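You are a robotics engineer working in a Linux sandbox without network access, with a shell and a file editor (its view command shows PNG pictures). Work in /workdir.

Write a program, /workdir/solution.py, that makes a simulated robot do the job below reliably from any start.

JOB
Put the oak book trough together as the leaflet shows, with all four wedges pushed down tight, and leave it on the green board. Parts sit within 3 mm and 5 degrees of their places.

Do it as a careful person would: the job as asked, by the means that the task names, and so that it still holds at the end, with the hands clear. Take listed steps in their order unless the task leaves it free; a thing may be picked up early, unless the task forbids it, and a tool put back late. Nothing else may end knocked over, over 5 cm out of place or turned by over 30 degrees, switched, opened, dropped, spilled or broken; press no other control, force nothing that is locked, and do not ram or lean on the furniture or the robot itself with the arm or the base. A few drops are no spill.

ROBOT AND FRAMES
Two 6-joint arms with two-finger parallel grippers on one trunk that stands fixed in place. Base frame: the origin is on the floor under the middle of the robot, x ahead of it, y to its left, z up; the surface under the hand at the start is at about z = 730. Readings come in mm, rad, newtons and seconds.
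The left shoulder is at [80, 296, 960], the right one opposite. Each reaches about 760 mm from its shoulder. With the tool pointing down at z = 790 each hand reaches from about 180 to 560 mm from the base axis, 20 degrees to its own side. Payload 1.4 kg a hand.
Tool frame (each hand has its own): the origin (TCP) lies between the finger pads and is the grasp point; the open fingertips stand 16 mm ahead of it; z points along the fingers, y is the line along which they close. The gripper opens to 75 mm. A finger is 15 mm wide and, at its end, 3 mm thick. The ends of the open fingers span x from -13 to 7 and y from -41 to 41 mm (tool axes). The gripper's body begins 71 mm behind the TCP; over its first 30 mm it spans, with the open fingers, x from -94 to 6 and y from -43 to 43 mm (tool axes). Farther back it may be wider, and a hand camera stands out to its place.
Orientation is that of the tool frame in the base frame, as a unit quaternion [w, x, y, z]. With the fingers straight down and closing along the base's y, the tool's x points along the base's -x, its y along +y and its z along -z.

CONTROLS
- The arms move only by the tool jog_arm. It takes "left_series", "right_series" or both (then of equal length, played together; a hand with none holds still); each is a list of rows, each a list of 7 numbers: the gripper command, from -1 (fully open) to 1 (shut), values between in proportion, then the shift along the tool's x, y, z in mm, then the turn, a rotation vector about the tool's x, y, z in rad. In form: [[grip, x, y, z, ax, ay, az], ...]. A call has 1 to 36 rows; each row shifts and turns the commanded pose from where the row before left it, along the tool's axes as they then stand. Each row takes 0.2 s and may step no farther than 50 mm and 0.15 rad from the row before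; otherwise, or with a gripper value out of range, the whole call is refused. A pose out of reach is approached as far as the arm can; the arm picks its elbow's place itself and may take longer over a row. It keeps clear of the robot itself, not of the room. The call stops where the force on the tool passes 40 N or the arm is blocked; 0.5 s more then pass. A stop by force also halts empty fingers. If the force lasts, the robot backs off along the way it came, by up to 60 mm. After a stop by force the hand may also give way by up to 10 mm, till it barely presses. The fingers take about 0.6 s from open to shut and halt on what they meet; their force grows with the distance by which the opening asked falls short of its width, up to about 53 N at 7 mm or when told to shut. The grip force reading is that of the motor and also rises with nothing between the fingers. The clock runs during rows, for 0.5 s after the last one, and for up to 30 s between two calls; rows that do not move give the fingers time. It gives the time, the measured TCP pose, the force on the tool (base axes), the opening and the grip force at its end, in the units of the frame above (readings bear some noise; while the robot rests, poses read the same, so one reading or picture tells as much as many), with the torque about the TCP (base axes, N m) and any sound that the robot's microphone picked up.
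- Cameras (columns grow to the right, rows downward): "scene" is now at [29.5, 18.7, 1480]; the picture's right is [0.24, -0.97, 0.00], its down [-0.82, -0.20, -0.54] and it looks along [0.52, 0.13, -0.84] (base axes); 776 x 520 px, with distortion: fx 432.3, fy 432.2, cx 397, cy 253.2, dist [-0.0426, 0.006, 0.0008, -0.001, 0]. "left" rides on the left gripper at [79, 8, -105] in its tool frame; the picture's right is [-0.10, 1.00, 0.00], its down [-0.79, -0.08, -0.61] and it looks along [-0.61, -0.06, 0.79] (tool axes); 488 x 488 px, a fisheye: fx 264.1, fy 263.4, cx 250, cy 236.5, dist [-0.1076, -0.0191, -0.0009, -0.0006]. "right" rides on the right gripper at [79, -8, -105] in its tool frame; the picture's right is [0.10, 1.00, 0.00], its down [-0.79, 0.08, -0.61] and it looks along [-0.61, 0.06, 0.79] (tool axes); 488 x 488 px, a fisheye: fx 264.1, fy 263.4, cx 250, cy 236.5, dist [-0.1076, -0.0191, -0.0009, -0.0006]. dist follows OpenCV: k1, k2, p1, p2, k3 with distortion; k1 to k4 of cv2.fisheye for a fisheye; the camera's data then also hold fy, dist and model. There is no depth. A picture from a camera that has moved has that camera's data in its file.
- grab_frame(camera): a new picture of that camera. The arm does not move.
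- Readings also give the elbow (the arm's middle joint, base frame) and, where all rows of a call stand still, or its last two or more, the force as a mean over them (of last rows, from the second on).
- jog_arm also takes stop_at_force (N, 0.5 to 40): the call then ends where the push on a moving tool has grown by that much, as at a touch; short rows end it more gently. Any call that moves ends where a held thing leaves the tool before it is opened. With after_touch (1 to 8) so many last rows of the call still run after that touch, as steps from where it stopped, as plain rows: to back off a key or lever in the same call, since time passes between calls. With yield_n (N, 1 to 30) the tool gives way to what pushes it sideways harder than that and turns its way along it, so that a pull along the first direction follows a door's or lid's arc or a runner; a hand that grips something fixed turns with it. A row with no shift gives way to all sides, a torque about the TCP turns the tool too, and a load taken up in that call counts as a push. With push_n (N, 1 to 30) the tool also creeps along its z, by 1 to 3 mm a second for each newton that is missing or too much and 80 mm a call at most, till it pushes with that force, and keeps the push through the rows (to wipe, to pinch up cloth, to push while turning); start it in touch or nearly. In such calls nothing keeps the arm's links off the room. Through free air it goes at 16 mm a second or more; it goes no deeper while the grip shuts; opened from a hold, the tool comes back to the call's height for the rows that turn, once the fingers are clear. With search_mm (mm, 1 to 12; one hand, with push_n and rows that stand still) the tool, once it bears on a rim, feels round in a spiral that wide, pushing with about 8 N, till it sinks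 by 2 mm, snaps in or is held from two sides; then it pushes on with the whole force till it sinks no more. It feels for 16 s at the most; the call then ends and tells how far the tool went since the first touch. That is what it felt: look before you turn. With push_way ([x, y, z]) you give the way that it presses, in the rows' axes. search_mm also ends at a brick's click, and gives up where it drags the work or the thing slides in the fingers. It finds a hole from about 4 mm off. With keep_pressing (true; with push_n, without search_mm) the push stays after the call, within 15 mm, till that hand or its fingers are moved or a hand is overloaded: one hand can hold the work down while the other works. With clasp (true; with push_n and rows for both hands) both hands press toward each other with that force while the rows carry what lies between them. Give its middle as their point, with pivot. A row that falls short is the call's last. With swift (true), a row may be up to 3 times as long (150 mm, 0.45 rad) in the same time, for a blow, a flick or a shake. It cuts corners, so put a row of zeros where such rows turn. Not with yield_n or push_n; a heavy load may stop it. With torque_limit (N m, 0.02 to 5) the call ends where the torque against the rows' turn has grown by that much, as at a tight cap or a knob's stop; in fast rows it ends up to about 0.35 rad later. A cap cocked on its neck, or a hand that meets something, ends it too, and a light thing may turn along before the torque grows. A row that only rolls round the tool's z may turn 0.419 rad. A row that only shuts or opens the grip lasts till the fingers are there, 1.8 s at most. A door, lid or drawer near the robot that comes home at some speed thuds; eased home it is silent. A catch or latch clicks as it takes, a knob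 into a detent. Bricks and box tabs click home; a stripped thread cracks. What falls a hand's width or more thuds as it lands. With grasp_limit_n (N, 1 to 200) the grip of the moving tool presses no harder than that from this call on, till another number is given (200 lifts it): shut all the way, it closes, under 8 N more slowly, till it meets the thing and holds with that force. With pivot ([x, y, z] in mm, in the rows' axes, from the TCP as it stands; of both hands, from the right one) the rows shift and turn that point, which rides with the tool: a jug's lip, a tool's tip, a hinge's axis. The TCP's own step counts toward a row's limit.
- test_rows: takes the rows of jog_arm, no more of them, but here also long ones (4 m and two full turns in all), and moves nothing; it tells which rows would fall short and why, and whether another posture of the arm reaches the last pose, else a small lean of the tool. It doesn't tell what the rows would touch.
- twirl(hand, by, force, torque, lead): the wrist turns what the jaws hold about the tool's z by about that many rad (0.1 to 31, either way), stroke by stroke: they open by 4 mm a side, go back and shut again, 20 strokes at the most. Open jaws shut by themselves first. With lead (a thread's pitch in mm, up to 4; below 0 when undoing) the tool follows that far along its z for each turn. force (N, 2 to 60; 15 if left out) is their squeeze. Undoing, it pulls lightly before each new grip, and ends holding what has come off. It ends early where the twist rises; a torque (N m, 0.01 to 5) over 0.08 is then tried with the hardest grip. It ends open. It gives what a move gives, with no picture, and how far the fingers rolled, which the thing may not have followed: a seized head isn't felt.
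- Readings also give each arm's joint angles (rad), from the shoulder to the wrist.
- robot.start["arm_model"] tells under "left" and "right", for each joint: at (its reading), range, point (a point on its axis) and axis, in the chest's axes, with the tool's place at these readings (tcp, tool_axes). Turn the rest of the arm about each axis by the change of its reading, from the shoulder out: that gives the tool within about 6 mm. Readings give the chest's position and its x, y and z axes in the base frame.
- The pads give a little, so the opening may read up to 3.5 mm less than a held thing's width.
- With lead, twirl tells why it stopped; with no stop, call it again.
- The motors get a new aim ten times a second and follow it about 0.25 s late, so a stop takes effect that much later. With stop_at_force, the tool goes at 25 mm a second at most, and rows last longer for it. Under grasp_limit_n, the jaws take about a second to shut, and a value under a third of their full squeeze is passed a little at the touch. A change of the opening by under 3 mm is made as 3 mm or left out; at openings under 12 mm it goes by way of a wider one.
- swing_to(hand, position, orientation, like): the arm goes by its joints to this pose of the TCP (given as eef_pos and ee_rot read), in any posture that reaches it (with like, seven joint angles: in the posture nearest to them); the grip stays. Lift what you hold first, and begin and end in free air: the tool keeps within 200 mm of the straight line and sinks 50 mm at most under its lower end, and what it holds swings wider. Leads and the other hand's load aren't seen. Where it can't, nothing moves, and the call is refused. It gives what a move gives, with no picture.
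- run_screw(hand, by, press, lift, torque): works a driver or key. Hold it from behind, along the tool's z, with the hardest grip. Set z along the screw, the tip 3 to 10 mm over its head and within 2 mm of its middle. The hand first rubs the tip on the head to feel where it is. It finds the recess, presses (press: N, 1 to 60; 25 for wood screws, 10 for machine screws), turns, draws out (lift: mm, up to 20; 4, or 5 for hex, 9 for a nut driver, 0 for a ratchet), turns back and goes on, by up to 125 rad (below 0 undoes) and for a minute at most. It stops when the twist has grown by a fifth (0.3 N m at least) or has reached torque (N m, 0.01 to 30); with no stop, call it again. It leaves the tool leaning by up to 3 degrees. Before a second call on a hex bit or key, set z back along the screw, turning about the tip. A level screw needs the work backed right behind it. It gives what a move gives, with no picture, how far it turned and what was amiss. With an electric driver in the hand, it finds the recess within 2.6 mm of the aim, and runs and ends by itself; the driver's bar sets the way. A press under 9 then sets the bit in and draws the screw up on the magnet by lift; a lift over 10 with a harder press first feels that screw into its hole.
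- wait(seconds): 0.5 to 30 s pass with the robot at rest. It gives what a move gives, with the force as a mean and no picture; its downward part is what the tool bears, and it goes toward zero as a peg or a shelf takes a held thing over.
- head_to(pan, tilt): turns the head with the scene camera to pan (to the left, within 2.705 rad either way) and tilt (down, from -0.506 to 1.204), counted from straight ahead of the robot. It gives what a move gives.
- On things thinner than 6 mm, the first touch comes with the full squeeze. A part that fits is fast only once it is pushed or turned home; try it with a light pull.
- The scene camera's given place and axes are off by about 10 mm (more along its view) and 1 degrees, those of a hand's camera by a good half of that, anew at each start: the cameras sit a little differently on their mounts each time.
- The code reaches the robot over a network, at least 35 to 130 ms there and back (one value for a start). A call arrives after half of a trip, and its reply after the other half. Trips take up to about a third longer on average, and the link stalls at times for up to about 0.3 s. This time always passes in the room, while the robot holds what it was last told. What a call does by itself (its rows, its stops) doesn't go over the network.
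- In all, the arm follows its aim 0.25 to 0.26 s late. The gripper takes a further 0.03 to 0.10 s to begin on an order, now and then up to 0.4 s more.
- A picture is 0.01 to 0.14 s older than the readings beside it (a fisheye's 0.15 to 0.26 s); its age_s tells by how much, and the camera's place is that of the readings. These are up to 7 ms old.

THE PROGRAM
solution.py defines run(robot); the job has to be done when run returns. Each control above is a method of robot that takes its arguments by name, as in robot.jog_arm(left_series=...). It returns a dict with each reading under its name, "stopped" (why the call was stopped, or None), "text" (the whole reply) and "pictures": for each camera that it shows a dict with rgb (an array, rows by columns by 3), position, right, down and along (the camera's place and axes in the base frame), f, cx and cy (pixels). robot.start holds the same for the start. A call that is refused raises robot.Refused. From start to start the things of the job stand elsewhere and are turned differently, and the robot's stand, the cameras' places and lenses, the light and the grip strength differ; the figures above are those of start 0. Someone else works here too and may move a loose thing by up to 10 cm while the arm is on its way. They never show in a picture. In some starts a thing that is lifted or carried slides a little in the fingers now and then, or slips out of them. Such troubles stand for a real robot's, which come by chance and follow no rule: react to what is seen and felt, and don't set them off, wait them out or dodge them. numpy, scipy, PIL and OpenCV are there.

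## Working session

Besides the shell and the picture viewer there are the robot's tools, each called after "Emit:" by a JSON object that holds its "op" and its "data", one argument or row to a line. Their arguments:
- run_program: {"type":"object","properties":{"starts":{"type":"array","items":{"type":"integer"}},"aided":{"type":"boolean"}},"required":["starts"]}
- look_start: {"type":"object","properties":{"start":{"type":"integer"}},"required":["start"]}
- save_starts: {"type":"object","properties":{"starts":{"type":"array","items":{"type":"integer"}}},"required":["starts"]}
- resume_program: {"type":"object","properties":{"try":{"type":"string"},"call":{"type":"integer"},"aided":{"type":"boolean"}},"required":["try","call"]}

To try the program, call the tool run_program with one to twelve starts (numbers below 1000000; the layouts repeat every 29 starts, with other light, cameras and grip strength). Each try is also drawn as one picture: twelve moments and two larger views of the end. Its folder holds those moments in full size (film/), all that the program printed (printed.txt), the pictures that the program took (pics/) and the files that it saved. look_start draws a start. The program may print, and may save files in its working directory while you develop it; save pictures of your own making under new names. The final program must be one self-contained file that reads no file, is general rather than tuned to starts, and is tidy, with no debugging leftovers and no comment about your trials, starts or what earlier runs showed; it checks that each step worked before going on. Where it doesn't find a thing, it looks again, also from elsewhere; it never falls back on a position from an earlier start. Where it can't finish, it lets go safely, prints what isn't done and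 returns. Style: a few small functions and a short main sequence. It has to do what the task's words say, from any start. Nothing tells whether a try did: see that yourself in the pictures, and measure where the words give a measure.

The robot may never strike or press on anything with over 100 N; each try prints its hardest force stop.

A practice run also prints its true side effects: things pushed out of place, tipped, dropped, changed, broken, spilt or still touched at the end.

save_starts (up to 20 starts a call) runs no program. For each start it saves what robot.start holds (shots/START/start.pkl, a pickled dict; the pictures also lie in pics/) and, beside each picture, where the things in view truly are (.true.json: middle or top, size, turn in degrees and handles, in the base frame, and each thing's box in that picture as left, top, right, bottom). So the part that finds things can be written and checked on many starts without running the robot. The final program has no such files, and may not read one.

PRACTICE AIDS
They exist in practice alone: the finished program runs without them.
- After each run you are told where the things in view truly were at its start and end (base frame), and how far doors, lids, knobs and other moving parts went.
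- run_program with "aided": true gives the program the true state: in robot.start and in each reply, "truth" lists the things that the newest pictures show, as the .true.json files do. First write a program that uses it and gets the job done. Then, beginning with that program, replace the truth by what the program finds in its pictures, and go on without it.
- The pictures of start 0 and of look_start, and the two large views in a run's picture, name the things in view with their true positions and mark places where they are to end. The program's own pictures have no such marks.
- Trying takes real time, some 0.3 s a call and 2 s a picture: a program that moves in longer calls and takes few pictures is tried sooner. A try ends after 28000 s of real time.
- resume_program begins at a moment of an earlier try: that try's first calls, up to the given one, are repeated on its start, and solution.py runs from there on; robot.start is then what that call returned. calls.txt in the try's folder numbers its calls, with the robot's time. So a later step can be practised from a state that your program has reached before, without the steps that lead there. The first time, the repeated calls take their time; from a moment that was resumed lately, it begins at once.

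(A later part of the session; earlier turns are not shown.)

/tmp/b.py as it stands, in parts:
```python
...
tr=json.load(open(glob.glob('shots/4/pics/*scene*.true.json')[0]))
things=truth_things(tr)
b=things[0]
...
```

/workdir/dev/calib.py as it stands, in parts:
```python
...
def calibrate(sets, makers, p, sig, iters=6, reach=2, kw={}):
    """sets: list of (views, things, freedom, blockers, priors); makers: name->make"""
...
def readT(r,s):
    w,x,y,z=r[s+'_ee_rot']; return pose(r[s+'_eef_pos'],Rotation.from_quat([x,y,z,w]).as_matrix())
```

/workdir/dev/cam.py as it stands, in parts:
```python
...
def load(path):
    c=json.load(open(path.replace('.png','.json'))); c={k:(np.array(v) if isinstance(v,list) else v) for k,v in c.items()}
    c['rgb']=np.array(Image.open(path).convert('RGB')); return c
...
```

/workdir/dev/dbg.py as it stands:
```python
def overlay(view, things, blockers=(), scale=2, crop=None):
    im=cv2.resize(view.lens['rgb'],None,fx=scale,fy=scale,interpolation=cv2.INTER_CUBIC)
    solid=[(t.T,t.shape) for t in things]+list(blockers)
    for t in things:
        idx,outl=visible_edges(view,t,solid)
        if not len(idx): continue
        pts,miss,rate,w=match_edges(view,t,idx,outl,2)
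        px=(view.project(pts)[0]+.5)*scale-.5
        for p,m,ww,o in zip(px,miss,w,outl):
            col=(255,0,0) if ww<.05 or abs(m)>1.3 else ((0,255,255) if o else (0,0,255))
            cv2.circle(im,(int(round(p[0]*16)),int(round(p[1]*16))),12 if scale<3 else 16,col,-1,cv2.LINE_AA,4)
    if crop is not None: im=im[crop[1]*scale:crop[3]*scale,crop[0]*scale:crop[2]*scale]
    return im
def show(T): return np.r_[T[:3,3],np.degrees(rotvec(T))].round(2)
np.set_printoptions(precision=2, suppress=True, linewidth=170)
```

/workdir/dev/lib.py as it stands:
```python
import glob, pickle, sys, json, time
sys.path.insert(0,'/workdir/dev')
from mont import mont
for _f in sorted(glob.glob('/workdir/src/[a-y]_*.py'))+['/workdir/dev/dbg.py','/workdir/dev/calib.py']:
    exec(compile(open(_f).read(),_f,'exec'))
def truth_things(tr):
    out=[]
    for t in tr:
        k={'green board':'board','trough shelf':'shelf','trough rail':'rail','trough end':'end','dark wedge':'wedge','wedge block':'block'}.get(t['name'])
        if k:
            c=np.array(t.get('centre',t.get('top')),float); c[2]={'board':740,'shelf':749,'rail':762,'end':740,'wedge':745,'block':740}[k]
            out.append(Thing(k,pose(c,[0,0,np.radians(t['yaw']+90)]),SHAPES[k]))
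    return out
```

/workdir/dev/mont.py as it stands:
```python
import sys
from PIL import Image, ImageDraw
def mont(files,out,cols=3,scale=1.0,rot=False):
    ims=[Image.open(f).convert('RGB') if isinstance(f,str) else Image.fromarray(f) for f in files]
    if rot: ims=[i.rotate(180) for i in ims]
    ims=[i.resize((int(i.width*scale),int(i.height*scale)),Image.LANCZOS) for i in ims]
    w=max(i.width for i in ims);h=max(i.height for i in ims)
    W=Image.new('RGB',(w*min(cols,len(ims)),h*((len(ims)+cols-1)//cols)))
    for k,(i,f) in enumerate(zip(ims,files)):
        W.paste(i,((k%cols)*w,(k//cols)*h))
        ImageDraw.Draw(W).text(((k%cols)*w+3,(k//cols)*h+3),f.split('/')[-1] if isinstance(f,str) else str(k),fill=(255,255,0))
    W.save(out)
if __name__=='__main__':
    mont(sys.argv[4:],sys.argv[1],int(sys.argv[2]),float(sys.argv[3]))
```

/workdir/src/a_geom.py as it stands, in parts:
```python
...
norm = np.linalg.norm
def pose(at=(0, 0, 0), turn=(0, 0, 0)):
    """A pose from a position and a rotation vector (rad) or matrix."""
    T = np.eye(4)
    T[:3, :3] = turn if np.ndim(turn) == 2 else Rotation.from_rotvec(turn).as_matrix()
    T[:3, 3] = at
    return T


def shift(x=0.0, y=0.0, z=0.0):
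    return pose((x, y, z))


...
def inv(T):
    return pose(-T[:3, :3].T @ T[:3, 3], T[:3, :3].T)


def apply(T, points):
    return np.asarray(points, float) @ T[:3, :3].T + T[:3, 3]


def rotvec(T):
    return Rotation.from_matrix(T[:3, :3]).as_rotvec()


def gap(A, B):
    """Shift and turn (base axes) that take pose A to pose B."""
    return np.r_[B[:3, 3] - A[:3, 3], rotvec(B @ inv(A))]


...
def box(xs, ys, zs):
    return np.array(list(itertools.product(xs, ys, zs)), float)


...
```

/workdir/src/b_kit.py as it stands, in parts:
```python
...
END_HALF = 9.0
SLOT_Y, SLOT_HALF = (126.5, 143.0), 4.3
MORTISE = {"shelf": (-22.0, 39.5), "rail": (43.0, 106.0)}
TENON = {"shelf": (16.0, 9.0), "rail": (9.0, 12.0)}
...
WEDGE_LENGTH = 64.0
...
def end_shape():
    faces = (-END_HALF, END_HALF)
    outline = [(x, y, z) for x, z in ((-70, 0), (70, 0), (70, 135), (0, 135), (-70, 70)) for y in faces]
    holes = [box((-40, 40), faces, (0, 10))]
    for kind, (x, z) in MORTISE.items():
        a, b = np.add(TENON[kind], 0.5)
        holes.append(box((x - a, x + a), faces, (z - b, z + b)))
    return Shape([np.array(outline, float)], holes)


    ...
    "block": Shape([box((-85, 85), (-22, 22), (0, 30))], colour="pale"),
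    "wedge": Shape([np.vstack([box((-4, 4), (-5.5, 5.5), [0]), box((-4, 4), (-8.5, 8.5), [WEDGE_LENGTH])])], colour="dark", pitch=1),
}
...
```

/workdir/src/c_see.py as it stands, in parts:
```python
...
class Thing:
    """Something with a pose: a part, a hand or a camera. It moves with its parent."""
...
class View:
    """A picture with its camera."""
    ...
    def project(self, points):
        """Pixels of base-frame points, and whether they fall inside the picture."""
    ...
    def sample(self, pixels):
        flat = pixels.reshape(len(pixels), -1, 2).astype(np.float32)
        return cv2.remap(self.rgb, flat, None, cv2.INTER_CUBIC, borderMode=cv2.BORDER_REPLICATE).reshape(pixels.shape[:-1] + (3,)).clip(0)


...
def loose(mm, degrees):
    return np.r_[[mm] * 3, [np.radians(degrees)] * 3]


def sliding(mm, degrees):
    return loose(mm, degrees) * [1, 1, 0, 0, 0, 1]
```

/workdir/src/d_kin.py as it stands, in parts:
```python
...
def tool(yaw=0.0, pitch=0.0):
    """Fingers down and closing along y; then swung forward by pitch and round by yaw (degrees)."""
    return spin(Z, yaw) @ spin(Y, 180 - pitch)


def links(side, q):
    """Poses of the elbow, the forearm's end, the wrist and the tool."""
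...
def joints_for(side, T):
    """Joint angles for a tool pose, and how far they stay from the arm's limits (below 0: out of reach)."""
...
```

```bash
cd /workdir; sed -i "s#^things=truth_things(tr)#tr=tr['things']; things=truth_things(tr)#" /tmp/b.py; time python3 /tmp/b.py
```

```text
shelf [35.  0.  9.  0.  0.  0.]
rail [-105.    0.   22.    0.    0.    0.]
end [ 31. 245.   0.   0.   0.   0.]
wedge [ -60. -335.    5.    0.    0.    0.]
wedge [ -20. -335.    5.    0.    0.    0.]
end [  30. -245.    0.    0.    0.    0.]
wedge [  20. -335.    5.    0.    0.    0.]
wedge [  60. -335.    5.    0.    0.    0.]
block [   0. -335.    0.    0.    0.    0.]
005 left q [0.33 0.79 1.25 1.17 1.8  1.91] dq [ 28. -45.  78. -88.  50.  12.] gap [ 1.87 -5.08  0.38  1.57 -4.09 -1.1 ] 0.93 525.0
005 left q [0.33 0.79 1.25 1.17 1.8  1.91] dq [ 28. -46.  81. -90.  50.  12.] gap [ 1.65 -5.02  0.26  1.55 -4.1  -1.07] 0.91 524.0
005 left q [0.32 0.81 1.41 0.93 1.6  1.89] dq [  31.  -51.   88. -119.   36.   12.] gap [ 2.99 -9.55  1.67  0.37 -5.1  -0.98] 0.94 492.0
005 left q [0.39 0.87 1.29 0.93 1.73 1.46] dq [ 27. -48.  84. -89.  52.  -4.] gap [-0.5  -3.5   1.19  1.58 -3.93 -1.57] 0.98 444.0
005 left q [0.38 0.56 1.64 0.94 1.59 1.43] dq [ 38. -35.  48. -64.  46.  21.] gap [-0.13 -7.73  0.16  1.22 -3.75 -0.9 ] 0.97 658.0
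005 left q [0.42 0.35 2.11 0.72 1.58 1.96] dq [ 43. -38.  37. -64.  53.  55.] gap [ 4.86 -6.87  3.04  1.07 -4.76  0.72] 0.94 608.0
005 left q [0.5  0.46 1.88 0.65 1.64 0.53] dq [ 37. -36.  44. -60.  53.   2.] gap [ 0.34 -5.19  2.28  1.08 -4.02 -1.47] 0.97 742.0
005 left q [0.18 0.65 1.21 1.1  1.61 0.2 ] dq [  23.  -75.  112. -100.   46.   -0.] gap [-1.94 -2.18  2.52  1.83 -3.97 -0.8 ] 0.95 486.0
005 left q [-0.04  0.67  1.53  0.97  1.16 -1.61] dq [  12.  -53.   77. -102.   32.   -9.] gap [ 5.88  0.52  2.78  2.03 -4.63 -1.16] 0.84 487.0
005 left q [-0.18  0.82  1.51  0.98  0.84 -1.8 ] dq [ 12. -45.  76. -89.  31. -14.] gap [ 0.25 -0.18 -1.89  2.32 -3.45 -1.52] 0.80 378.0
005 left q [0.53 0.84 1.26 0.21 1.83 0.25] dq [ 12. -44.  75. -92.  34.  -6.] gap [-0.15 -1.27 11.34 -0.42 -3.69  0.6 ] 1.00 88.0
005 left q [ 0.46  0.76  1.46 -0.07  1.83  0.16] dq [ 12. -44.  75. -92.  34.  -6.] gap [-2.95  0.14 12.46 -0.35 -3.62  0.82] 0.00 0.0
005 left q [ 0.53  0.8   1.32 -0.06  1.74  0.11] dq [ 12. -44.  75. -92.  34.  -6.] gap [-2.79 -0.07 13.19 -0.73 -3.55  0.92] 0.00 0.0
005 right q [-0.18  0.38  1.95  0.68  1.55 -0.19] dq [ 25.  76. -93. 100.  32.  35.] gap [ 0.73  4.06 -2.39 -0.83  4.95 -0.74] 0.93 703.0
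005 right q [-0.18  0.43  2.03  0.52  1.55 -0.18] dq [ 24.  68. -94. 107.  30.  29.] gap [ 0.78  3.93 -1.58 -0.69  4.81 -0.53] 0.93 662.0
005 right q [-0.18  0.43  2.03  0.5   1.55 -0.18] dq [ 24.  70. -97. 127.  32.  30.] gap [-3.18  4.51 -1.63 -0.62  5.9  -0.54] 0.92 563.0
005 right q [-0.18  0.29  1.84  0.85  1.54 -0.18] dq [ 23.  74. -81. 119.  33.  33.] gap [-7.77  4.95 -2.49 -0.57  6.6  -0.73] 0.83 718.0
005 right q [ 0.5   0.25  1.7   0.72  1.55 -0.03] dq [-10.  87. -91. 113.  29.  -9.] gap [  1.01  -9.82 -11.57  -4.47   4.64  -0.73] 0.91 877.0
005 left q [ 0.65  0.27  1.76  0.45  1.33 -0.28] dq [ 37. -37.  43. -71.  70.   7.] gap [-0.16 -6.74  7.44 -0.07 -4.57  0.76] 0.90 584.0
006 right q [-0.48  0.29  1.61  1.16  1.26 -1.22] dq [ 32.  68. -72.  90.  17.  25.] gap [-0.94 10.26 -4.48  1.61  5.17  0.43] 0.93 598.0
006 right q [-0.48  0.29  1.61  1.16  1.26 -1.22] dq [ 32.  67. -71.  89.  17.  25.] gap [-1.   10.36 -4.52  1.6   5.17  0.43] 0.93 598.0
006 right q [-0.48  0.29  1.61  1.15  1.25 -1.24] dq [ 34.  66. -71.  91.  26.  43.] gap [-2.13 10.22 -4.05  1.3   5.65 -0.46] 0.96 670.0
006 right q [-0.48  0.29  1.61  1.15  1.25 -1.24] dq [ 34.  65. -69.  90.  26.  43.] gap [-2.29 10.28 -4.04  1.29  5.61 -0.47] 0.95 674.0
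006 right q [0.89 0.18 1.93 0.29 2.22 0.59] dq [-29.  59. -24.  42.  38. -30.] gap [  9.38 -17.98 -17.94  -5.79   1.58  -2.03] 0.92 536.0
006 left q [ 0.35  0.19  1.92  0.56  0.72 -0.97] dq [ 28. -53.  62. -83.  53.  13.] gap [-1.69 -3.37  1.81  0.88 -4.31  0.31] 0.98 491.0
006 left q [ 0.28  0.13  1.8   0.84  0.68 -1.09] dq [ 33. -58.  66. -76.  59.  23.] gap [-4.61 -2.73 -1.72  1.79 -3.53  0.23] 0.95 463.0
006 left q [ 0.17  0.    1.94  0.91  0.58 -1.22] dq [ 29. -66.  70. -96.  41.  26.] gap [-3.28 -3.63 -1.19  1.14 -4.3  -0.11] 0.96 419.0
006 left q [ 0.08  0.25  1.89  0.86  0.54 -1.4 ] dq [ 24. -60.  71. -94.  53.  23.] gap [-2.75 -1.49 -2.94  2.49 -3.91 -0.15] 0.96 522.0
006 left q [ 0.33  0.25  1.92  0.44  0.6  -0.98] dq [  27.  -50.   68. -110.   67.   38.] gap [ 0.69 -3.26  0.14  1.19 -4.13  1.6 ] 0.96 463.0
006 left q [ 0.38  0.27  1.92  0.38  0.62 -0.91] dq [  29.  -47.   65. -106.   71.   35.] gap [ 0.67 -3.79  0.67  1.07 -4.14  1.72] 0.96 458.0
006 left q [ 0.42  0.28  1.93  0.33  0.65 -0.85] dq [ 28. -45.  61. -98.  70.  29.] gap [ 0.54 -3.91  1.39  0.9  -4.15  1.6 ] 0.95 468.0
006 left q [ 0.44  0.28  1.92  0.31  0.66 -0.82] dq [ 30. -44.  59. -94.  70.  25.] gap [-0.13 -4.45  1.62  0.79 -4.15  1.5 ] 0.96 465.0
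006 left q [ 0.46  0.3   1.9   0.29  0.68 -0.79] dq [ 30. -44.  60. -97.  69.  23.] gap [ 0.07 -4.94  2.41  0.55 -4.33  1.48] 0.94 462.0
006 right q [ 0.48  0.27  1.83  0.34  0.71 -0.75] dq [-16.  81. -88. 136.  29. -27.] gap [  6.44  -9.54 -19.76  -4.55   4.63  -1.06] 0.96 438.0
real	0m10.824s
user	0m10.809s
sys	0m0.107s
```

```bash
cd /workdir; cat > /tmp/c.py <<'E'
import sys; sys.path.insert(0,'/workdir/dev')
from lib import *
mount,data,tr=pickle.load(open('/tmp/d4.pkl','rb'))
def jac(s,q):
    T=links(s,q)[-1]; return np.column_stack([gap(T,links(s,q+1e-4*e)[-1])/1e-4 for e in np.eye(6)])
def grav(s,q):
    def U(q):
        e,f,w,t=links(s,q); return 9.81e-3*(1.0*e[2,3]+1.0*f[2,3]+.6*w[2,3]+.6*apply(t,(-44,0,-90))[2])
    return np.array([(U(q+1e-4*e)-U(q))/1e-4 for e in np.eye(6)])
def rigid(p): 
    return np.block([[np.eye(3),np.cross(np.eye(3),p).T],[np.zeros((3,3)),np.eye(3)]])
W=np.r_[1,1,1,200,200,200]
for s in SIDES:
  D=[(readT(r,s),T) for run,ss,pic,T,r in data if ss==s]
  if s=='left': D=D[:10]+D[11:]
  for use in ('q','qb','qt','qg','qbg','qbt','qtg','qbtg'):
    F=[];Y_=[]
    for Tr,T in D:
        q=joints_for(s,Tr)[0]; J=jac(s,q); c=[J*.04]
        if 'b' in use: c.append(rigid(Tr[:3,3]-(60,300*SIDES[s],900))*loose(10,2))
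        if 't' in use: c.append(np.kron(np.eye(2),Tr[:3,:3])*loose(10,2))
        if 'g' in use: c.append(J*grav(s,q)*[0,.005,.005,.03,.03,.03])
        F.append(np.hstack(c)*W[:,None]); Y_.append(gap(Tr,T)*W)
    F=np.array(F);Y_=np.array(Y_); A=F.reshape(-1,F.shape[2]); th=np.linalg.solve(A.T@A+2*np.eye(A.shape[1]),A.T@Y_.ravel())
    R=Y_-F@th; print(s,use,'rms',np.sqrt((R**2).mean(0)),th.round(1))
  for r_ in R: print('   ',r_.round(1))
E
python3 /tmp/c.py
```

```text
left q rms [3.25 2.45 2.16 1.66 1.99 2.99] [ 0.6 -1.   1.3 -1.8  1.2  0.1]
left qb rms [1.74 1.89 1.6  1.24 1.6  2.19] [ 0.1  0.1 -0.3 -0.7  1.2 -0.2 -1.1 -0.4 -0.8 -0.2 -0.6 -0.1]
left qt rms [2.39 2.   2.67 1.58 1.82 2.28] [ 0.5 -1.2  1.1 -1.4  1.1  0.   0.4  0.   0.5 -0.3  0.  -0.1]
left qg rms [2.52 2.21 1.1  2.09 2.19 2.55] [ 0.6 -1.9  0.6 -1.8  1.1  0.2  0.  -0.7 -1.2  0.4 -1.  -0. ]
left qbg rms [1.74 1.56 1.23 1.36 1.58 2.02] [ 0.1 -0.1 -0.6 -1.   1.1 -0.3 -1.1 -0.6 -0.5 -0.3 -0.6 -0.1  0.  -0.2 -0.7 -0.4 -0.6 -0. ]
left qbt rms [1.52 1.53 1.48 1.17 1.53 2.22] [ 0.2  0.4 -0.3 -1.   1.1 -0.  -1.  -0.3 -0.4 -0.2 -0.8 -0.1  0.2  0.   0.1 -0.1  0.1  0. ]
left qtg rms [1.66 1.94 1.18 1.78 2.13 2.14] [ 0.5 -2.3  0.7 -1.3  1.1  0.1  0.4  0.1  0.6 -0.2 -0.1 -0.1  0.  -0.8 -0.5 -0.1 -1.  -0. ]
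left qbtg rms [1.46 1.44 1.18 1.22 1.59 2.1 ] [ 0.1 -0.2 -0.4 -1.1  1.1 -0.1 -0.9 -0.4 -0.4 -0.2 -0.7 -0.1  0.2  0.1  0.1 -0.  -0.   0.1  0.  -0.3 -0.5 -0.3 -0.5 -0. ]
    [ 0.2  1.2 -2.   1.  -0.6 -0.5]
    [-0.   1.3 -2.1  0.9 -0.6 -0.4]
    [ 1.1 -3.1 -0.6 -3.7 -3.9 -0.6]
    [-1.8  2.9 -1.   1.1  0.2 -3.1]
    [-0.9 -2.  -0.7 -0.   1.9 -0.3]
    [ 1.2  0.2  1.3  0.5 -0.6  5.6]
    [-1.3 -0.   0.4  0.8  1.9 -3.7]
    [-0.4 -0.7  0.3  0.  -1.  -1.6]
    [ 3.2 -0.7  2.1 -0.7 -3.6 -1.3]
    [-1.3 -0.9  1.4 -0.8 -0.2 -1.5]
    [ 1.8 -2.1  2.3 -1.2 -1.2 -0.6]
    [-1.2  0.3  0.8 -0.9  0.3 -1.3]
    [-3.1 -0.2 -1.5  1.3  3.1 -0.7]
    [-1.1 -2.   0.5 -2.2  0.3 -1.3]
    [-1.5  0.2 -0.4  1.4  0.9  0. ]
    [ 1.3  1.2 -0.6  0.2  0.7  2.6]
    [ 1.3  1.2 -0.5  0.4  0.6  2.6]
    [ 1.1  1.4 -0.   0.3  0.6  2. ]
    [ 0.5  1.  -0.1  0.3  0.6  1.4]
    [ 0.8  0.7  0.6 -0.3 -0.1  1.2]
right q rms [5.43 8.82 3.04 2.2  2.1  1.92] [ 0.2  1.7 -1.9  2.6  0.6  0.2]
right qb rms [2.07 1.37 0.62 0.43 1.84 1.59] [ 0.1  0.3  0.2  2.4  0.8  0.3  2.4  0.  -0.6 -0.1 -0.7  0.1]
right qt rms [4.99 4.84 4.   1.62 2.2  1.57] [-0.1  1.8 -0.4  1.4  0.6 -0.1 -1.7  0.1 -1.   0.3 -0.3 -0.1]
right qg rms [5.51 7.64 1.9  1.75 2.14 1.68] [ 0.2  1.6 -3.4  2.5  0.8  0.2  0.  -0.1 -2.3 -0.5  3.2  0. ]
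right qbg rms [1.9  1.17 0.71 0.55 1.76 1.43] [ 0.1  0.4 -0.5  2.1  0.8  0.2  2.3  0.3 -0.2 -0.  -0.6  0.1  0.  -0.  -1.1 -0.4  0.3  0. ]
right qbt rms [2.03 1.23 0.56 0.43 1.84 1.57] [ 0.1  0.3  0.2  2.5  0.7  0.2  2.5  0.  -0.7 -0.1 -0.7  0.1  0.1  0.1 -0.1  0.1  0.   0.1]
right qtg rms [5.08 4.67 2.89 1.4  2.13 1.56] [-0.1  1.1 -2.   1.4  0.5 -0.1 -1.6  0.1 -0.9  0.3 -0.2 -0.1  0.  -0.6 -2.4  0.1  0.1  0. ]
right qbtg rms [1.88 0.94 0.67 0.59 1.67 1.32] [ 0.   0.4 -0.5  2.   0.9  0.1  2.3  0.4 -0.5 -0.  -0.6  0.   0.1  0.  -0.3 -0.1  0.2  0.1  0.   0.  -1.1 -0.4  1.3  0. ]
    [ 2.7 -0.1 -1.6 -0.7 -1.6 -1.1]
    [ 2.3 -0.2 -0.4 -0.2 -1.8 -0.1]
    [-1.5  0.3  0.  -0.   1.9 -0. ]
    [-4.7  0.8  0.   0.   3.6 -0.8]
    [-0.1  2.5  0.3  0.5  1.3  0.8]
    [ 0.9 -0.3  0.3  0.9 -1.   2.5]
    [ 0.9 -0.2  0.2  0.9 -1.   2.5]
    [-0.3 -0.3  0.8 -0.2  0.7 -0.6]
    [-0.5 -0.3  0.8 -0.2  0.5 -0.7]
    [ 0.6 -1.5 -0.9  0.9 -1.9 -1.6]
    [ 0.1 -0.7  0.1 -0.6 -0.3 -1. ]
```

```bash
cd /workdir; cat > /tmp/c.py <<'E'
import sys; sys.path.insert(0,'/workdir/dev')
from lib import *
mount,data,tr=pickle.load(open('/tmp/d4.pkl','rb'))
things=truth_things(tr); ends=[t for t in things if t.name=='end']
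c=[]
for i,(run,s,pic,T,r) in enumerate(data):
    v=View(pic,Thing('c',T@mount[s]))
    for e in ends:
        eye=apply(inv(e.T),v.camera.at); d=eye-(0,0,60)
        if v.project(apply(e.T,box((-70,70),[0],(0,100))))[1].all(): c.append((abs(d[1])/norm(d)**2,i,e,v,np.sign(d[1])))
c.sort(key=lambda x:-x[0]); out=[]
for q,i,e,v,sg in c[:4]:
    xx,zz=np.meshgrid(np.arange(-80,80,.25),np.arange(145,-10,-.25))
    im=v.sample(v.project(apply(e.T,np.stack([xx,xx*0+9*sg,zz],-1)))[0]).clip(0,255).astype(np.uint8)
    for x in range(-70,80,10): im[::5,(x+80)*4]=(0,0,255)
    for z in range(0,140,10): im[(145-z)*4,::5]=(0,0,255)
    out.append(im); print(i,q)
mont(out,'/tmp/m.png',2)
E
python3 /tmp/c.py
```

```text
9 0.005306010333236998
8 0.004562206197647788
3 0.0043949929475208495
2 0.0043447831989201725
```

View /tmp/m.png

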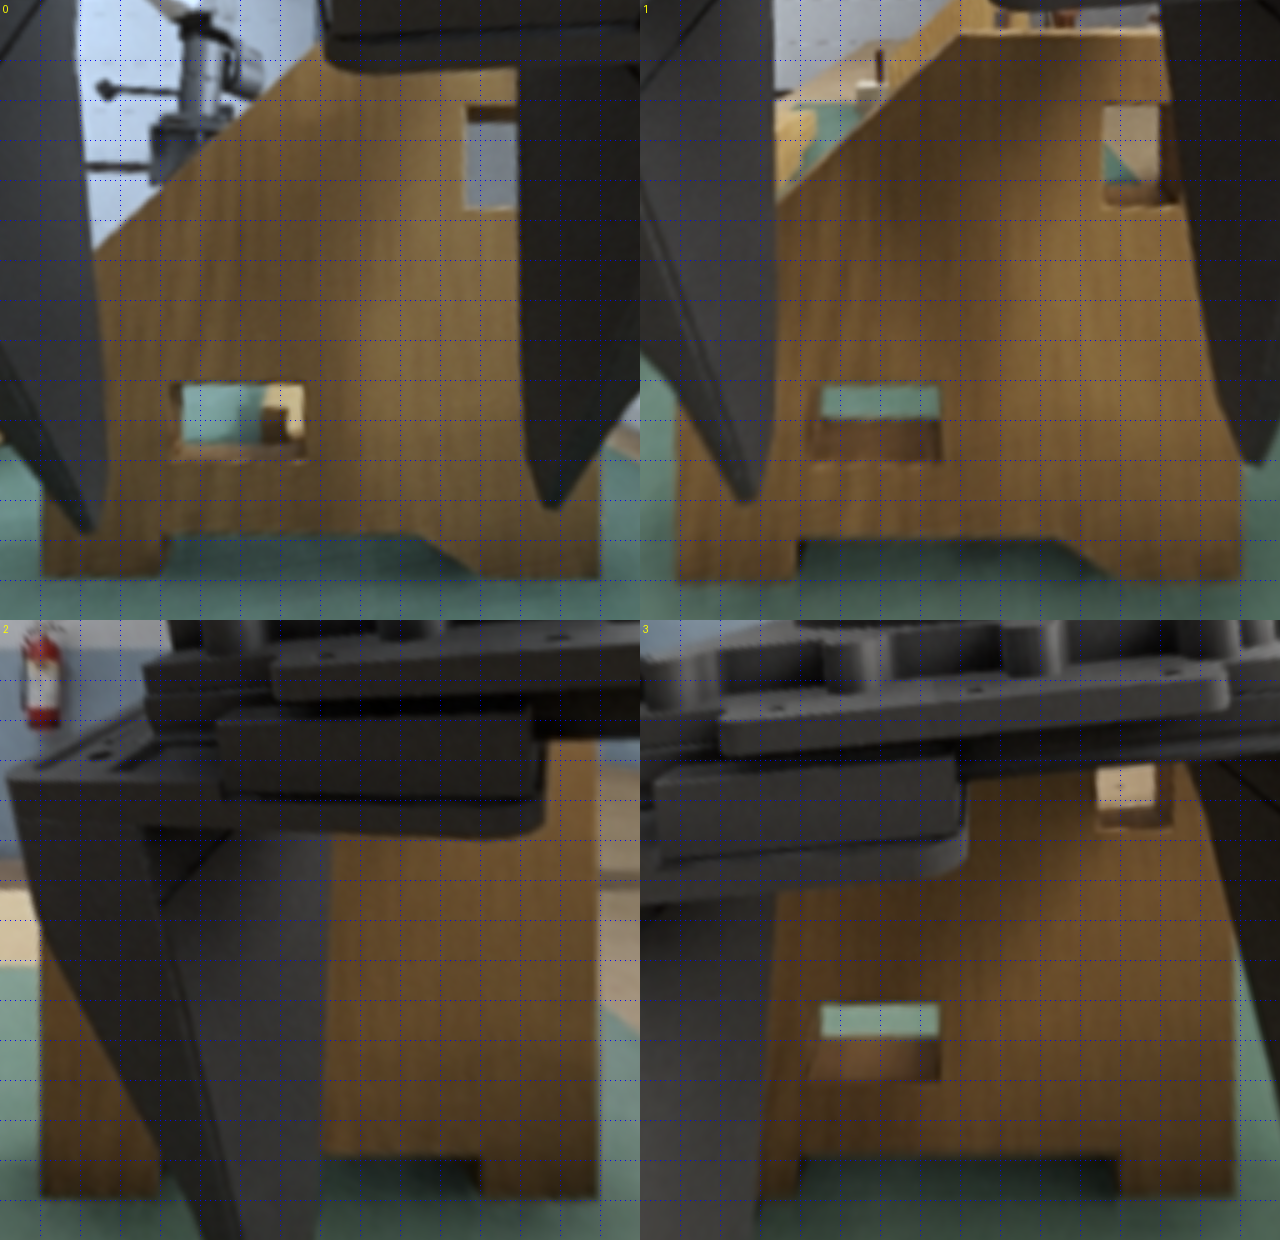

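```bash
cd /workdir; cat > /tmp/c.py <<'E'
import sys; sys.path.insert(0,'/workdir/dev')
from lib import *
mount,data,tr=pickle.load(open('/tmp/d4.pkl','rb'))
def hand_bl(T,o): return [(T@shift(y=k*o/2),FINGERS[k]) for k in (1,-1)]+[(T,PALM)]
P=dict(xt=0,zf=70,h=9,nx=40,nh=10,m1x=-21,m1z=39.5,m1a=16.5,m1b=9.5,m2x=45,m2z=106,m2a=9.5,m2b=12.5,
  sh=110,s0=126.5,s1=143,sw=4.3,ta=16,rb=12,cy=1.5,cx=1.5,w0=5.5,w1=8.5,wt=4,rs0=126.5,rs1=143)
def D(p): return dict(zip(P,p))
def end(p):
    d=D(p); f=(-d['h'],d['h'])
    return [np.array([(x,y,z) for x,z in ((-70,0),(70,0),(70,135),(d['xt'],135),(-70,d['zf'])) for y in f],float)],[box((-d['nx'],d['nx']),f,(0,d['nh']))]+[box((d[m+'x']-d[m+'a'],d[m+'x']+d[m+'a']),f,(d[m+'z']-d[m+'b'],d[m+'z']+d[m+'b'])) for m in ('m1','m2')]
def bar(kind):
    def mk(p):
        d=D(p); w,h=BODY[kind]; a,b=(d['ta'],9) if kind=='shelf' else (9,d['rb']); sl=(d['s0'],d['s1']) if kind=='shelf' else (d['rs0'],d['rs1'])
        cy,cx=d['cy'],d['cx']
        ten=np.vstack([box((-a,a),(cy-TIP,TIP-cy),(-b,b)),box((cx-a,a-cx),(-TIP,TIP),(cx-b,b-cx))])
        return [box((-w,w),(-d['sh'],d['sh']),(-h,h)),ten],[box((-d['sw'],d['sw']),np.multiply(sl,s),(-b,b)) for s in (1,-1)]
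    return mk
def wedge(p):
    d=D(p); t=(-d['wt'],d['wt']); return [np.vstack([box(t,(-d['w0'],d['w0']),[0]),box(t,(-d['w1'],d['w1']),[64])])],[]
sets=[]
for run,s,pic,T,r in data:
    things=truth_things(tr)
    h=Thing('h',T); v=View(pic,Thing('c',T@mount[s],parent=h))
    fr={h:loose(10,3)}; fr.update({t:sliding(1,.3) for t in things[1:]})
    for t in things:
        if t.name=='wedge': fr[t]=sliding(1,2)+[0,0,0,.02,.02,0]
    sets.append(([v],things,fr,hand_bl(T,r[s+'_opening']),{t:t.T for t in things[1:]}))
import types
oldS=Shape
def Sh(so,ho,**k):
    return oldS(so,ho,colour='dark' if len(ho)==0 else 'oak',pitch=1)
import lib; lib.Shape=Sh
p=calibrate(sets,dict(end=end,shelf=bar('shelf'),rail=bar('rail'),wedge=wedge),list(P.values()),[1.5]*len(P),6,2)
print({k:round(float(v),2) for k,v in D(p).items()})
mont([overlay(sets[i][0][0],sets[i][1],sets[i][3],4,c) for i,c in ((5,(150,60,390,260)),(12,(150,60,390,260)),(13,(150,80,390,280)),(6,(150,20,390,220)))],'/tmp/m.png',2,.8)
E
python3 /tmp/c.py | tail -4
```

```text
5 [ -0.22  70.18   8.76  40.45  11.34 -21.1   39.26  16.65   9.63  45.28 105.62   9.77  12.6  109.64 126.06 142.39   4.21  16.09  12.09   2.06   1.52   4.74   8.3    3.6
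 126.   142.73] mad 0.13 12285
sd [0.26 0.24 0.05 0.2  0.1  0.16 0.11 0.14 0.09 0.15 0.18 0.12 0.16 0.17 0.36 0.33 0.12 0.04 0.1  0.29 0.23 0.24 0.09 0.11 0.32 0.37]
{'xt': -0.22, 'zf': 70.18, 'h': 8.76, 'nx': 40.45, 'nh': 11.34, 'm1x': -21.1, 'm1z': 39.26, 'm1a': 16.65, 'm1b': 9.63, 'm2x': 45.28, 'm2z': 105.62, 'm2a': 9.77, 'm2b': 12.6, 'sh': 109.64, 's0': 126.06, 's1': 142.39, 'sw': 4.21, 'ta': 16.09, 'rb': 12.09, 'cy': 2.06, 'cx': 1.52, 'w0': 4.74, 'w1': 8.3, 'wt': 3.6, 'rs0': 126.0, 'rs1': 142.73}
```

View /tmp/m.png

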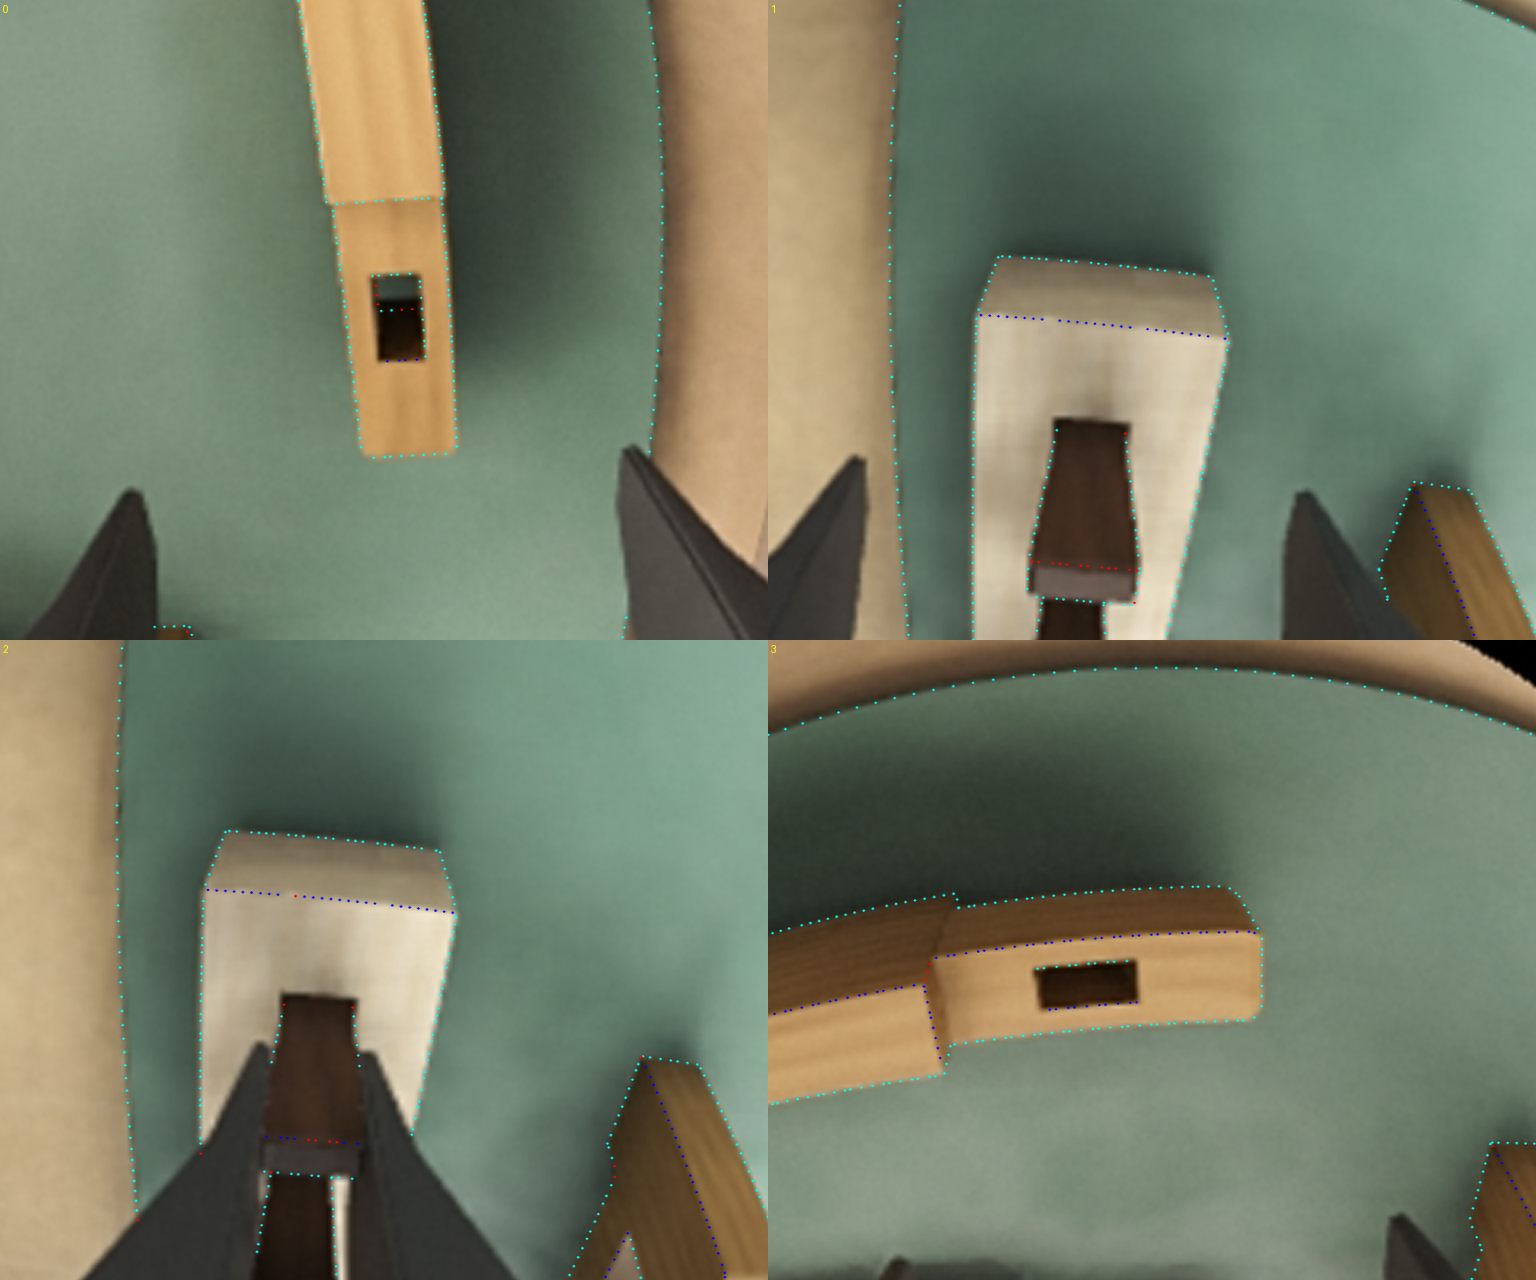

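```bash
cd /workdir; python3 - <<'E'
s=open('src/b_kit.py').read()
s=s.replace('SLOT_Y, SLOT_HALF = (126.5, 143.0), 4.3','SLOT_Y, SLOT_HALF = (126.2, 142.7), 4.2')
s=s.replace('MORTISE = {"shelf": (-22.0, 39.5), "rail": (43.0, 106.0)}','MORTISE = {"shelf": (-21.0, 39.2), "rail": (45.2, 105.7)}')
s=s.replace('holes = [box((-40, 40), faces, (0, 10))]','holes = [box((-40, 40), faces, (0, 11.3))]')
s=s.replace('np.add(TENON[kind], 0.5)','np.add(TENON[kind], 0.6)')
s=s.replace('box((-4, 4), (-5.5, 5.5), [0]), box((-4, 4), (-8.5, 8.5), [WEDGE_LENGTH])','box((-3.8, 3.8), (-4.8, 4.8), [0]), box((-3.8, 3.8), (-8.4, 8.4), [WEDGE_LENGTH])')
open('src/b_kit.py','w').write(s)
E
cat > dev/exp_base.py <<'E'

import pickle
np.set_printoptions(precision=2, suppress=True, linewidth=170)
def readT(r,s):
    w,x,y,z=r[s+'_ee_rot']; return pose(r[s+'_eef_pos'],Rotation.from_quat([x,y,z,w]).as_matrix())
class A:
    def __init__(s,robot,side):
        s.r=robot;s.side=side;s.read(robot.start);s.C=s.T.copy();s.cq=s.q.copy();s.g=-1
    def read(s,r):
        s.last=r;s.T=readT(r,s.side);s.q=joints_for(s.side,s.T)[0];s.F=np.r_[r[s.side+'_ft_force'],r[s.side+'_torque']]
    def play(s,qs,**k):
        rows=[]
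        for q in qs:
            T=links(s.side,q)[-1];d=inv(s.C)@T;rows.append([s.g,*map(float,d[:3,3]),*map(float,rotvec(d))]);s.C=T;s.cq=np.array(q)
        for i in range(0,len(rows),36):
            s.read(s.r.jog_arm(**{s.side+'_series':rows[i:i+36]},**k))
        return s.last
    def go(s,T,**k):
        q,m=joints_for(s.side,T); assert m>0,m
        d=gap(s.C,T);n=int(max(norm(d[:3])/30,abs(q-s.cq).max()/.08,norm(d[3:])/.1))+1
        return s.play([s.cq+(q-s.cq)*(i+1)/n for i in range(n)],**k)
E
cat > /tmp/e.py <<'E'
def run(robot):
    R=A(robot,'right'); rng=np.random.default_rng(0); log=[]
    R.go(shift(380,-300,980)@tool(30,20)); T0=shift(440,-20,870)@tool(90,30); R.go(T0); q0=R.cq.copy()
    print('rest',(R.q-R.cq)*1000)
    D=np.array([7,22,10,12,12,9])*1e-3
    for name,per,n,a0,a1 in (('f',1,24,3,0),('f2',1,24,2,.3),('s',2,32,2.2,.3),('f3',1,10,3,0)):
        E=[]
        for k in range(7):
            q=q0+rng.normal(size=6)*.006
            ph=np.arange(n); amp=np.linspace(a0,a1,n)
            w=np.cos(np.pi*ph/per)*amp
            R.play([q+D*x for x in w]+[q])
            E.append(np.r_[(R.q-q)*1000,R.T[:3,3]-R.C[:3,3]]); log.append((name,q,R.q,R.F))
        E=np.array(E); print(name,'mean',E.mean(0),'sd',E.std(0))
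    # pulses
    for j in range(6):
        out=[]
        for sgn in (1,-1):
            for a in (1,1.3,1.6,2,2.5,3,3.5,4):
                q=R.q.copy(); R.play([q]); b=R.q.copy(); e=np.eye(6)[j]*D[j]*a*sgn
                R.play([q+e,q]); out.append((R.q-b)[j]*1000); log.append(('p',j,a*sgn,q,b,R.q,R.F))
        print('pulse',j,np.array(out).round(1))
    r=robot.swing_to(hand='right',position=R.last['right_eef_pos'],orientation=R.last['right_ee_rot']); t=R.last['time_s']; T=R.T; R.read(r)
    print('swing',r['time_s']-t,gap(T,R.T),R.F,r['text'][:300])
    pickle.dump(log,open('log.pkl','wb'))
E
cat src/a_geom.py src/d_kin.py dev/exp_base.py /tmp/e.py > solution.py
```

```text
(no output)
```

Emit:
{"op": "run_program", "data": {
  "starts": [4,8]
}}

```text
start 4: the program crashed; ended at 6 s after 3 calls; force stops 0; side effects: none; picture: runs/007_start4/film.png
truly, at the start (base frame, mm): green board top [444.0, -24.0, 740.0], turned -90.0 degrees; trough shelf middle [479.0, -24.0, 749.0], turned -90.0 degrees; trough rail middle [339.0, -24.0, 762.0], turned -90.0 degrees; trough end middle [475.0, 221.0, 808.0], turned -90.0 degrees; dark wedge middle [384.0, -359.0, 777.0], turned -90.0 degrees; dark wedge middle [424.0, -359.0, 777.0], turned -90.0 degrees; trough end middle [474.0, -269.0, 808.0], turned -90.0 degrees; dark wedge middle [464.0, -359.0, 777.0], turned -90.0 degrees; dark wedge middle [504.0, -359.0, 777.0], turned -90.0 degrees; wedge block middle [444.0, -359.0, 755.0], turned -90.0 degrees; split spindle middle [564.0, -635.0, 812.0], turned -90.0 degrees; turned knob middle [575.0, -712.0, 923.0], turned -90.0 degrees; split spindle middle [616.0, -635.0, 812.0], turned 10.0 degrees; spindle middle [575.0, -760.0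, 826.0], turned -90.0 degrees; spindle block middle [590.0, -635.0, 741.0], turned -90.0 degrees; top rail middle [575.0, -830.0, 896.0], turned -90.0 degrees
truly, at the end (base frame, mm): green board top [444.0, -24.0, 740.0], turned -90.0 degrees; trough shelf middle [479.0, -24.0, 749.0], turned -90.0 degrees; trough rail middle [339.0, -24.0, 762.0], turned -90.0 degrees; trough end middle [475.0, 221.0, 808.0], turned -90.0 degrees; dark wedge middle [384.0, -359.0, 777.0], turned -90.0 degrees; dark wedge middle [424.0, -359.0, 777.0], turned -90.0 degrees; trough end middle [474.0, -269.0, 808.0], turned -90.0 degrees; book trough parts board middle [444.0, -24.0, 735.0], turned -90.0 degrees; book trough leaflet middle [749.0, 7.0, 863.0], turned -85.0 degrees; wedge block middle [444.0, -359.0, 755.0], turned -90.0 degrees
rest [ -5.45 -19.23  11.9   20.33  16.49  11.06]
Traceback (most recent call last):
  File "solution.py", line 187, in run
    R.play([q+D*x for x in w]+[q])
    ~~~~~~^^^^^^^^^^^^^^^^^^^^^^^^
  File "solution.py", line 170, in play
    s.read(s.r.jog_arm(**{s.side+'_series':rows[i:i+36]},**k))
           ~~~~~~~~~~~^^^^^^^^^^^^^^^^^^^^^^^^^^^^^^^^^^^^^^^
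Refused: row 2 steps farther than a row can; nothing moved

start 8: the program crashed; ended at 5 s after 3 calls; force stops 0; side effects: none; picture: runs/007_start8/film.png
truly, at the start (base frame, mm): green board top [532.0, 78.0, 740.0], turned -90.0 degrees; trough shelf middle [567.0, 78.0, 749.0], turned -90.0 degrees; trough rail middle [427.0, 79.0, 762.0], turned -90.0 degrees; trough end middle [563.0, 323.0, 808.0], turned -90.0 degrees; dark wedge middle [470.0, -257.0, 777.0], turned -90.0 degrees; dark wedge middle [510.0, -257.0, 777.0], turned -90.0 degrees; trough end middle [561.0, -167.0, 808.0], turned -90.0 degrees; dark wedge middle [550.0, -257.0, 777.0], turned -90.0 degrees; dark wedge middle [590.0, -257.0, 777.0], turned -90.0 degrees; book trough parts board middle [532.0, 78.0, 735.0], turned -90.0 degrees; turned knob middle [675.0, -562.0, 923.0], turned -90.0 degrees; split spindle middle [664.0, -485.0, 812.0], turned -90.0 degrees; spindle middle [675.0, -610.0, 826.0], turned -90.0 degrees; top rail middle [675.0, -680.0, 896.0], turned -90.0 degrees; wedge block middle [530.0, -257.0, 755.0], turned -90.0 degrees; spindle middle [675.0, -657.0, 826.0], turned -90.0 degrees
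truly, at the end (base frame, mm): green board top [532.0, 78.0, 740.0], turned -90.0 degrees; trough shelf middle [567.0, 78.0, 749.0], turned -90.0 degrees; trough rail middle [427.0, 79.0, 762.0], turned -90.0 degrees; trough end middle [563.0, 323.0, 808.0], turned -90.0 degrees; dark wedge middle [470.0, -257.0, 777.0], turned -90.0 degrees; dark wedge middle [510.0, -257.0, 777.0], turned -90.0 degrees; trough end middle [561.0, -167.0, 808.0], turned -90.0 degrees; dark wedge middle [550.0, -257.0, 777.0], turned -90.0 degrees; dark wedge middle [590.0, -257.0, 777.0], turned -90.0 degrees; book trough parts board middle [532.0, 78.0, 735.0], turned -90.0 degrees; wedge block middle [530.0, -257.0, 755.0], turned -90.0 degrees; book trough leaflet middle [825.0, 201.0, 863.0], turned -86.0 degrees
rest [ -5.51 -13.11  14.22  23.08  11.31  13.65]
Traceback (most recent call last):
  File "solution.py", line 187, in run
    R.play([q+D*x for x in w]+[q])
    ~~~~~~^^^^^^^^^^^^^^^^^^^^^^^^
  File "solution.py", line 170, in play
    s.read(s.r.jog_arm(**{s.side+'_series':rows[i:i+36]},**k))
           ~~~~~~~~~~~^^^^^^^^^^^^^^^^^^^^^^^^^^^^^^^^^^^^^^^
Refused: row 2 steps farther than a row can; nothing moved
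```

```bash
cd /workdir; sed -i 's/D=np.array(\[7,22,10,12,12,9\])\*1e-3/D=np.array([7,15,-12,-16,12,9])*1e-3/' /tmp/e.py; sed -i "s/('f',1,24,3,0)/('f',1,24,2.6,0)/; s/('f3',1,10,3,0)/('f3',1,10,2.6,0)/" /tmp/e.py; cat src/a_geom.py src/d_kin.py dev/exp_base.py /tmp/e.py > solution.py
```

```text
(no output)
```

Emit:
{"op": "run_program", "data": {
  "starts": [8],
  "aided": true
}}

```text
start 8: the program ran to its end; ended at 326 s after 223 calls; force stops 0; side effects: none; picture: runs/008_start8/film.png
truly, at the start (base frame, mm): green board top [532.0, 78.0, 740.0], turned -90.0 degrees; trough shelf middle [567.0, 78.0, 749.0], turned -90.0 degrees; trough rail middle [427.0, 79.0, 762.0], turned -90.0 degrees; trough end middle [563.0, 323.0, 808.0], turned -90.0 degrees; dark wedge middle [470.0, -257.0, 777.0], turned -90.0 degrees; dark wedge middle [510.0, -257.0, 777.0], turned -90.0 degrees; trough end middle [561.0, -167.0, 808.0], turned -90.0 degrees; dark wedge middle [550.0, -257.0, 777.0], turned -90.0 degrees; dark wedge middle [590.0, -257.0, 777.0], turned -90.0 degrees; book trough parts board middle [532.0, 78.0, 735.0], turned -90.0 degrees; turned knob middle [675.0, -562.0, 923.0], turned -90.0 degrees; split spindle middle [664.0, -485.0, 812.0], turned -90.0 degrees; spindle middle [675.0, -610.0, 826.0], turned -90.0 degrees; top rail middle [675.0, -680.0, 896.0], turned -90.0 degrees; wedge block middle [530.0, -257.0, 755.0], turned -90.0 degrees; spindle middle [675.0, -657.0, 826.0], turned -90.0 degrees
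truly, at the end (base frame, mm): green board top [532.0, 78.0, 740.0], turned -90.0 degrees; trough shelf middle [567.0, 78.0, 749.0], turned -90.0 degrees; trough rail middle [427.0, 79.0, 762.0], turned -90.0 degrees; trough end middle [563.0, 323.0, 808.0], turned -90.0 degrees; dark wedge middle [470.0, -257.0, 777.0], turned -90.0 degrees; dark wedge middle [510.0, -257.0, 777.0], turned -90.0 degrees; trough end middle [561.0, -167.0, 808.0], turned -90.0 degrees; dark wedge middle [550.0, -257.0, 777.0], turned -90.0 degrees; dark wedge middle [590.0, -257.0, 777.0], turned -90.0 degrees; book trough parts board middle [532.0, 78.0, 735.0], turned -90.0 degrees; wedge block middle [530.0, -257.0, 755.0], turned -90.0 degrees
rest [ -5.51 -13.11  14.22  23.08  11.31  13.65]
f mean [ 1.32  1.41  5.6  -2.69  3.13  1.85 -1.14 -0.54 -2.25] sd [2.37 3.22 5.84 3.08 1.43 1.74 1.61 0.86 2.63]
f2 mean [ 0.19 -1.92  6.7  -1.65  3.22  0.25 -0.98 -1.13 -1.11] sd [2.   6.07 1.39 3.2  2.78 3.17 0.7  0.77 2.72]
s mean [ 0.74  1.54  2.23  2.14  3.27 -0.   -1.01 -0.85 -1.55] sd [0.91 3.79 2.96 2.65 1.33 1.39 0.3  0.55 1.66]
f3 mean [ 2.16  0.74  4.55 -2.7   5.12  1.82 -0.86 -0.29 -1.72] sd [1.99 4.51 3.   4.1  1.65 3.34 0.82 0.86 1.76]
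pulse 0 [-0.2  1.4  0.  -0.4  0.5  0.6  2.6  2.5 -0.6  1.1 -0.3 -0.9 -1.5 -2.4 -2.  -4.2]
pulse 1 [  1.7  -0.   -0.3  -0.9   0.3   0.8   0.1   4.7   0.2   2.4  -1.8   0.2  -2.2  -3.5  -6.6 -10.7]
pulse 2 [-0.9  0.3  0.2  0.1 -1.7 -0.6  2.  -4.3  0.7  0.3  5.6 16.8 14.3 19.1 20.7 17.8]
pulse 3 [ -1.8  -1.2  -4.7  -3.3  -5.9 -13.2 -12.9 -19.7   4.5   2.2   1.8  10.2   9.   15.3  26.6  19.7]
pulse 4 [-0.  -0.   0.3  6.2  5.8 11.  12.5 14.6  0.  -0.1 -1.8  0.1 -6.6 -8.4 -8.4 -8.5]
pulse 5 [  0.    0.1   0.    0.    3.6   4.1   3.4   3.9  -1.    1.2  -0.9  -3.4  -5.2  -3.6  -5.8 -11.5]
swing 0.7999999999999545 [ 0.   0.2 -0.1  0.   0.   0. ] [-0.2   0.6  -0.4   0.01 -0.03  0.01] time_s: 325.9
left_eef_pos: [301.7, 146.9, 986.8]
left_ee_rot: [0.001, 0.002, 1.0, 0.0]
left_ft_force: [0.4, 0.2, 0.1]
left_torque: [0.0, -0.04, 0.0]
left_opening: 74.9
left_finger_force: 0.1
left_joint angles: [0.492, 0.197, 0.0, 1.58, 1.363, 1.573, 0.489]
left_elbow: [123.0, 265.9, 1219.0]
right_e
```

```bash
cd /workdir; cat > /tmp/e.py <<'E'
def run(robot):
    R=A(robot,'right'); log=[]
    R.go(shift(380,-300,980)@tool(30,20)); T0=shift(420,-110,880)@tool(80,30); R.go(T0); q0=R.cq.copy()
    def shot():
        r=robot.wait(seconds=.5); R.read(r); log.append((R.cq.copy(),r,robot.grab_frame(camera='right')['pictures']['right']))
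    S=np.array([.7,1.2,-1,-1,1,1])*1e-3
    for a in list(range(0,49,8))+list(range(40,-49,-8))+list(range(-40,25,8)):
        R.play([q0+S*a]); shot()
    for a in (0,-30,-40,-50,-60,30,40,50,60):
        q=R.q.copy(); R.play([q,q+S*a,q]); shot()
    pickle.dump(log,open('log.pkl','wb'))
E
cat src/a_geom.py src/d_kin.py dev/exp_base.py /tmp/e.py > solution.py
```

```text
(no output)
```

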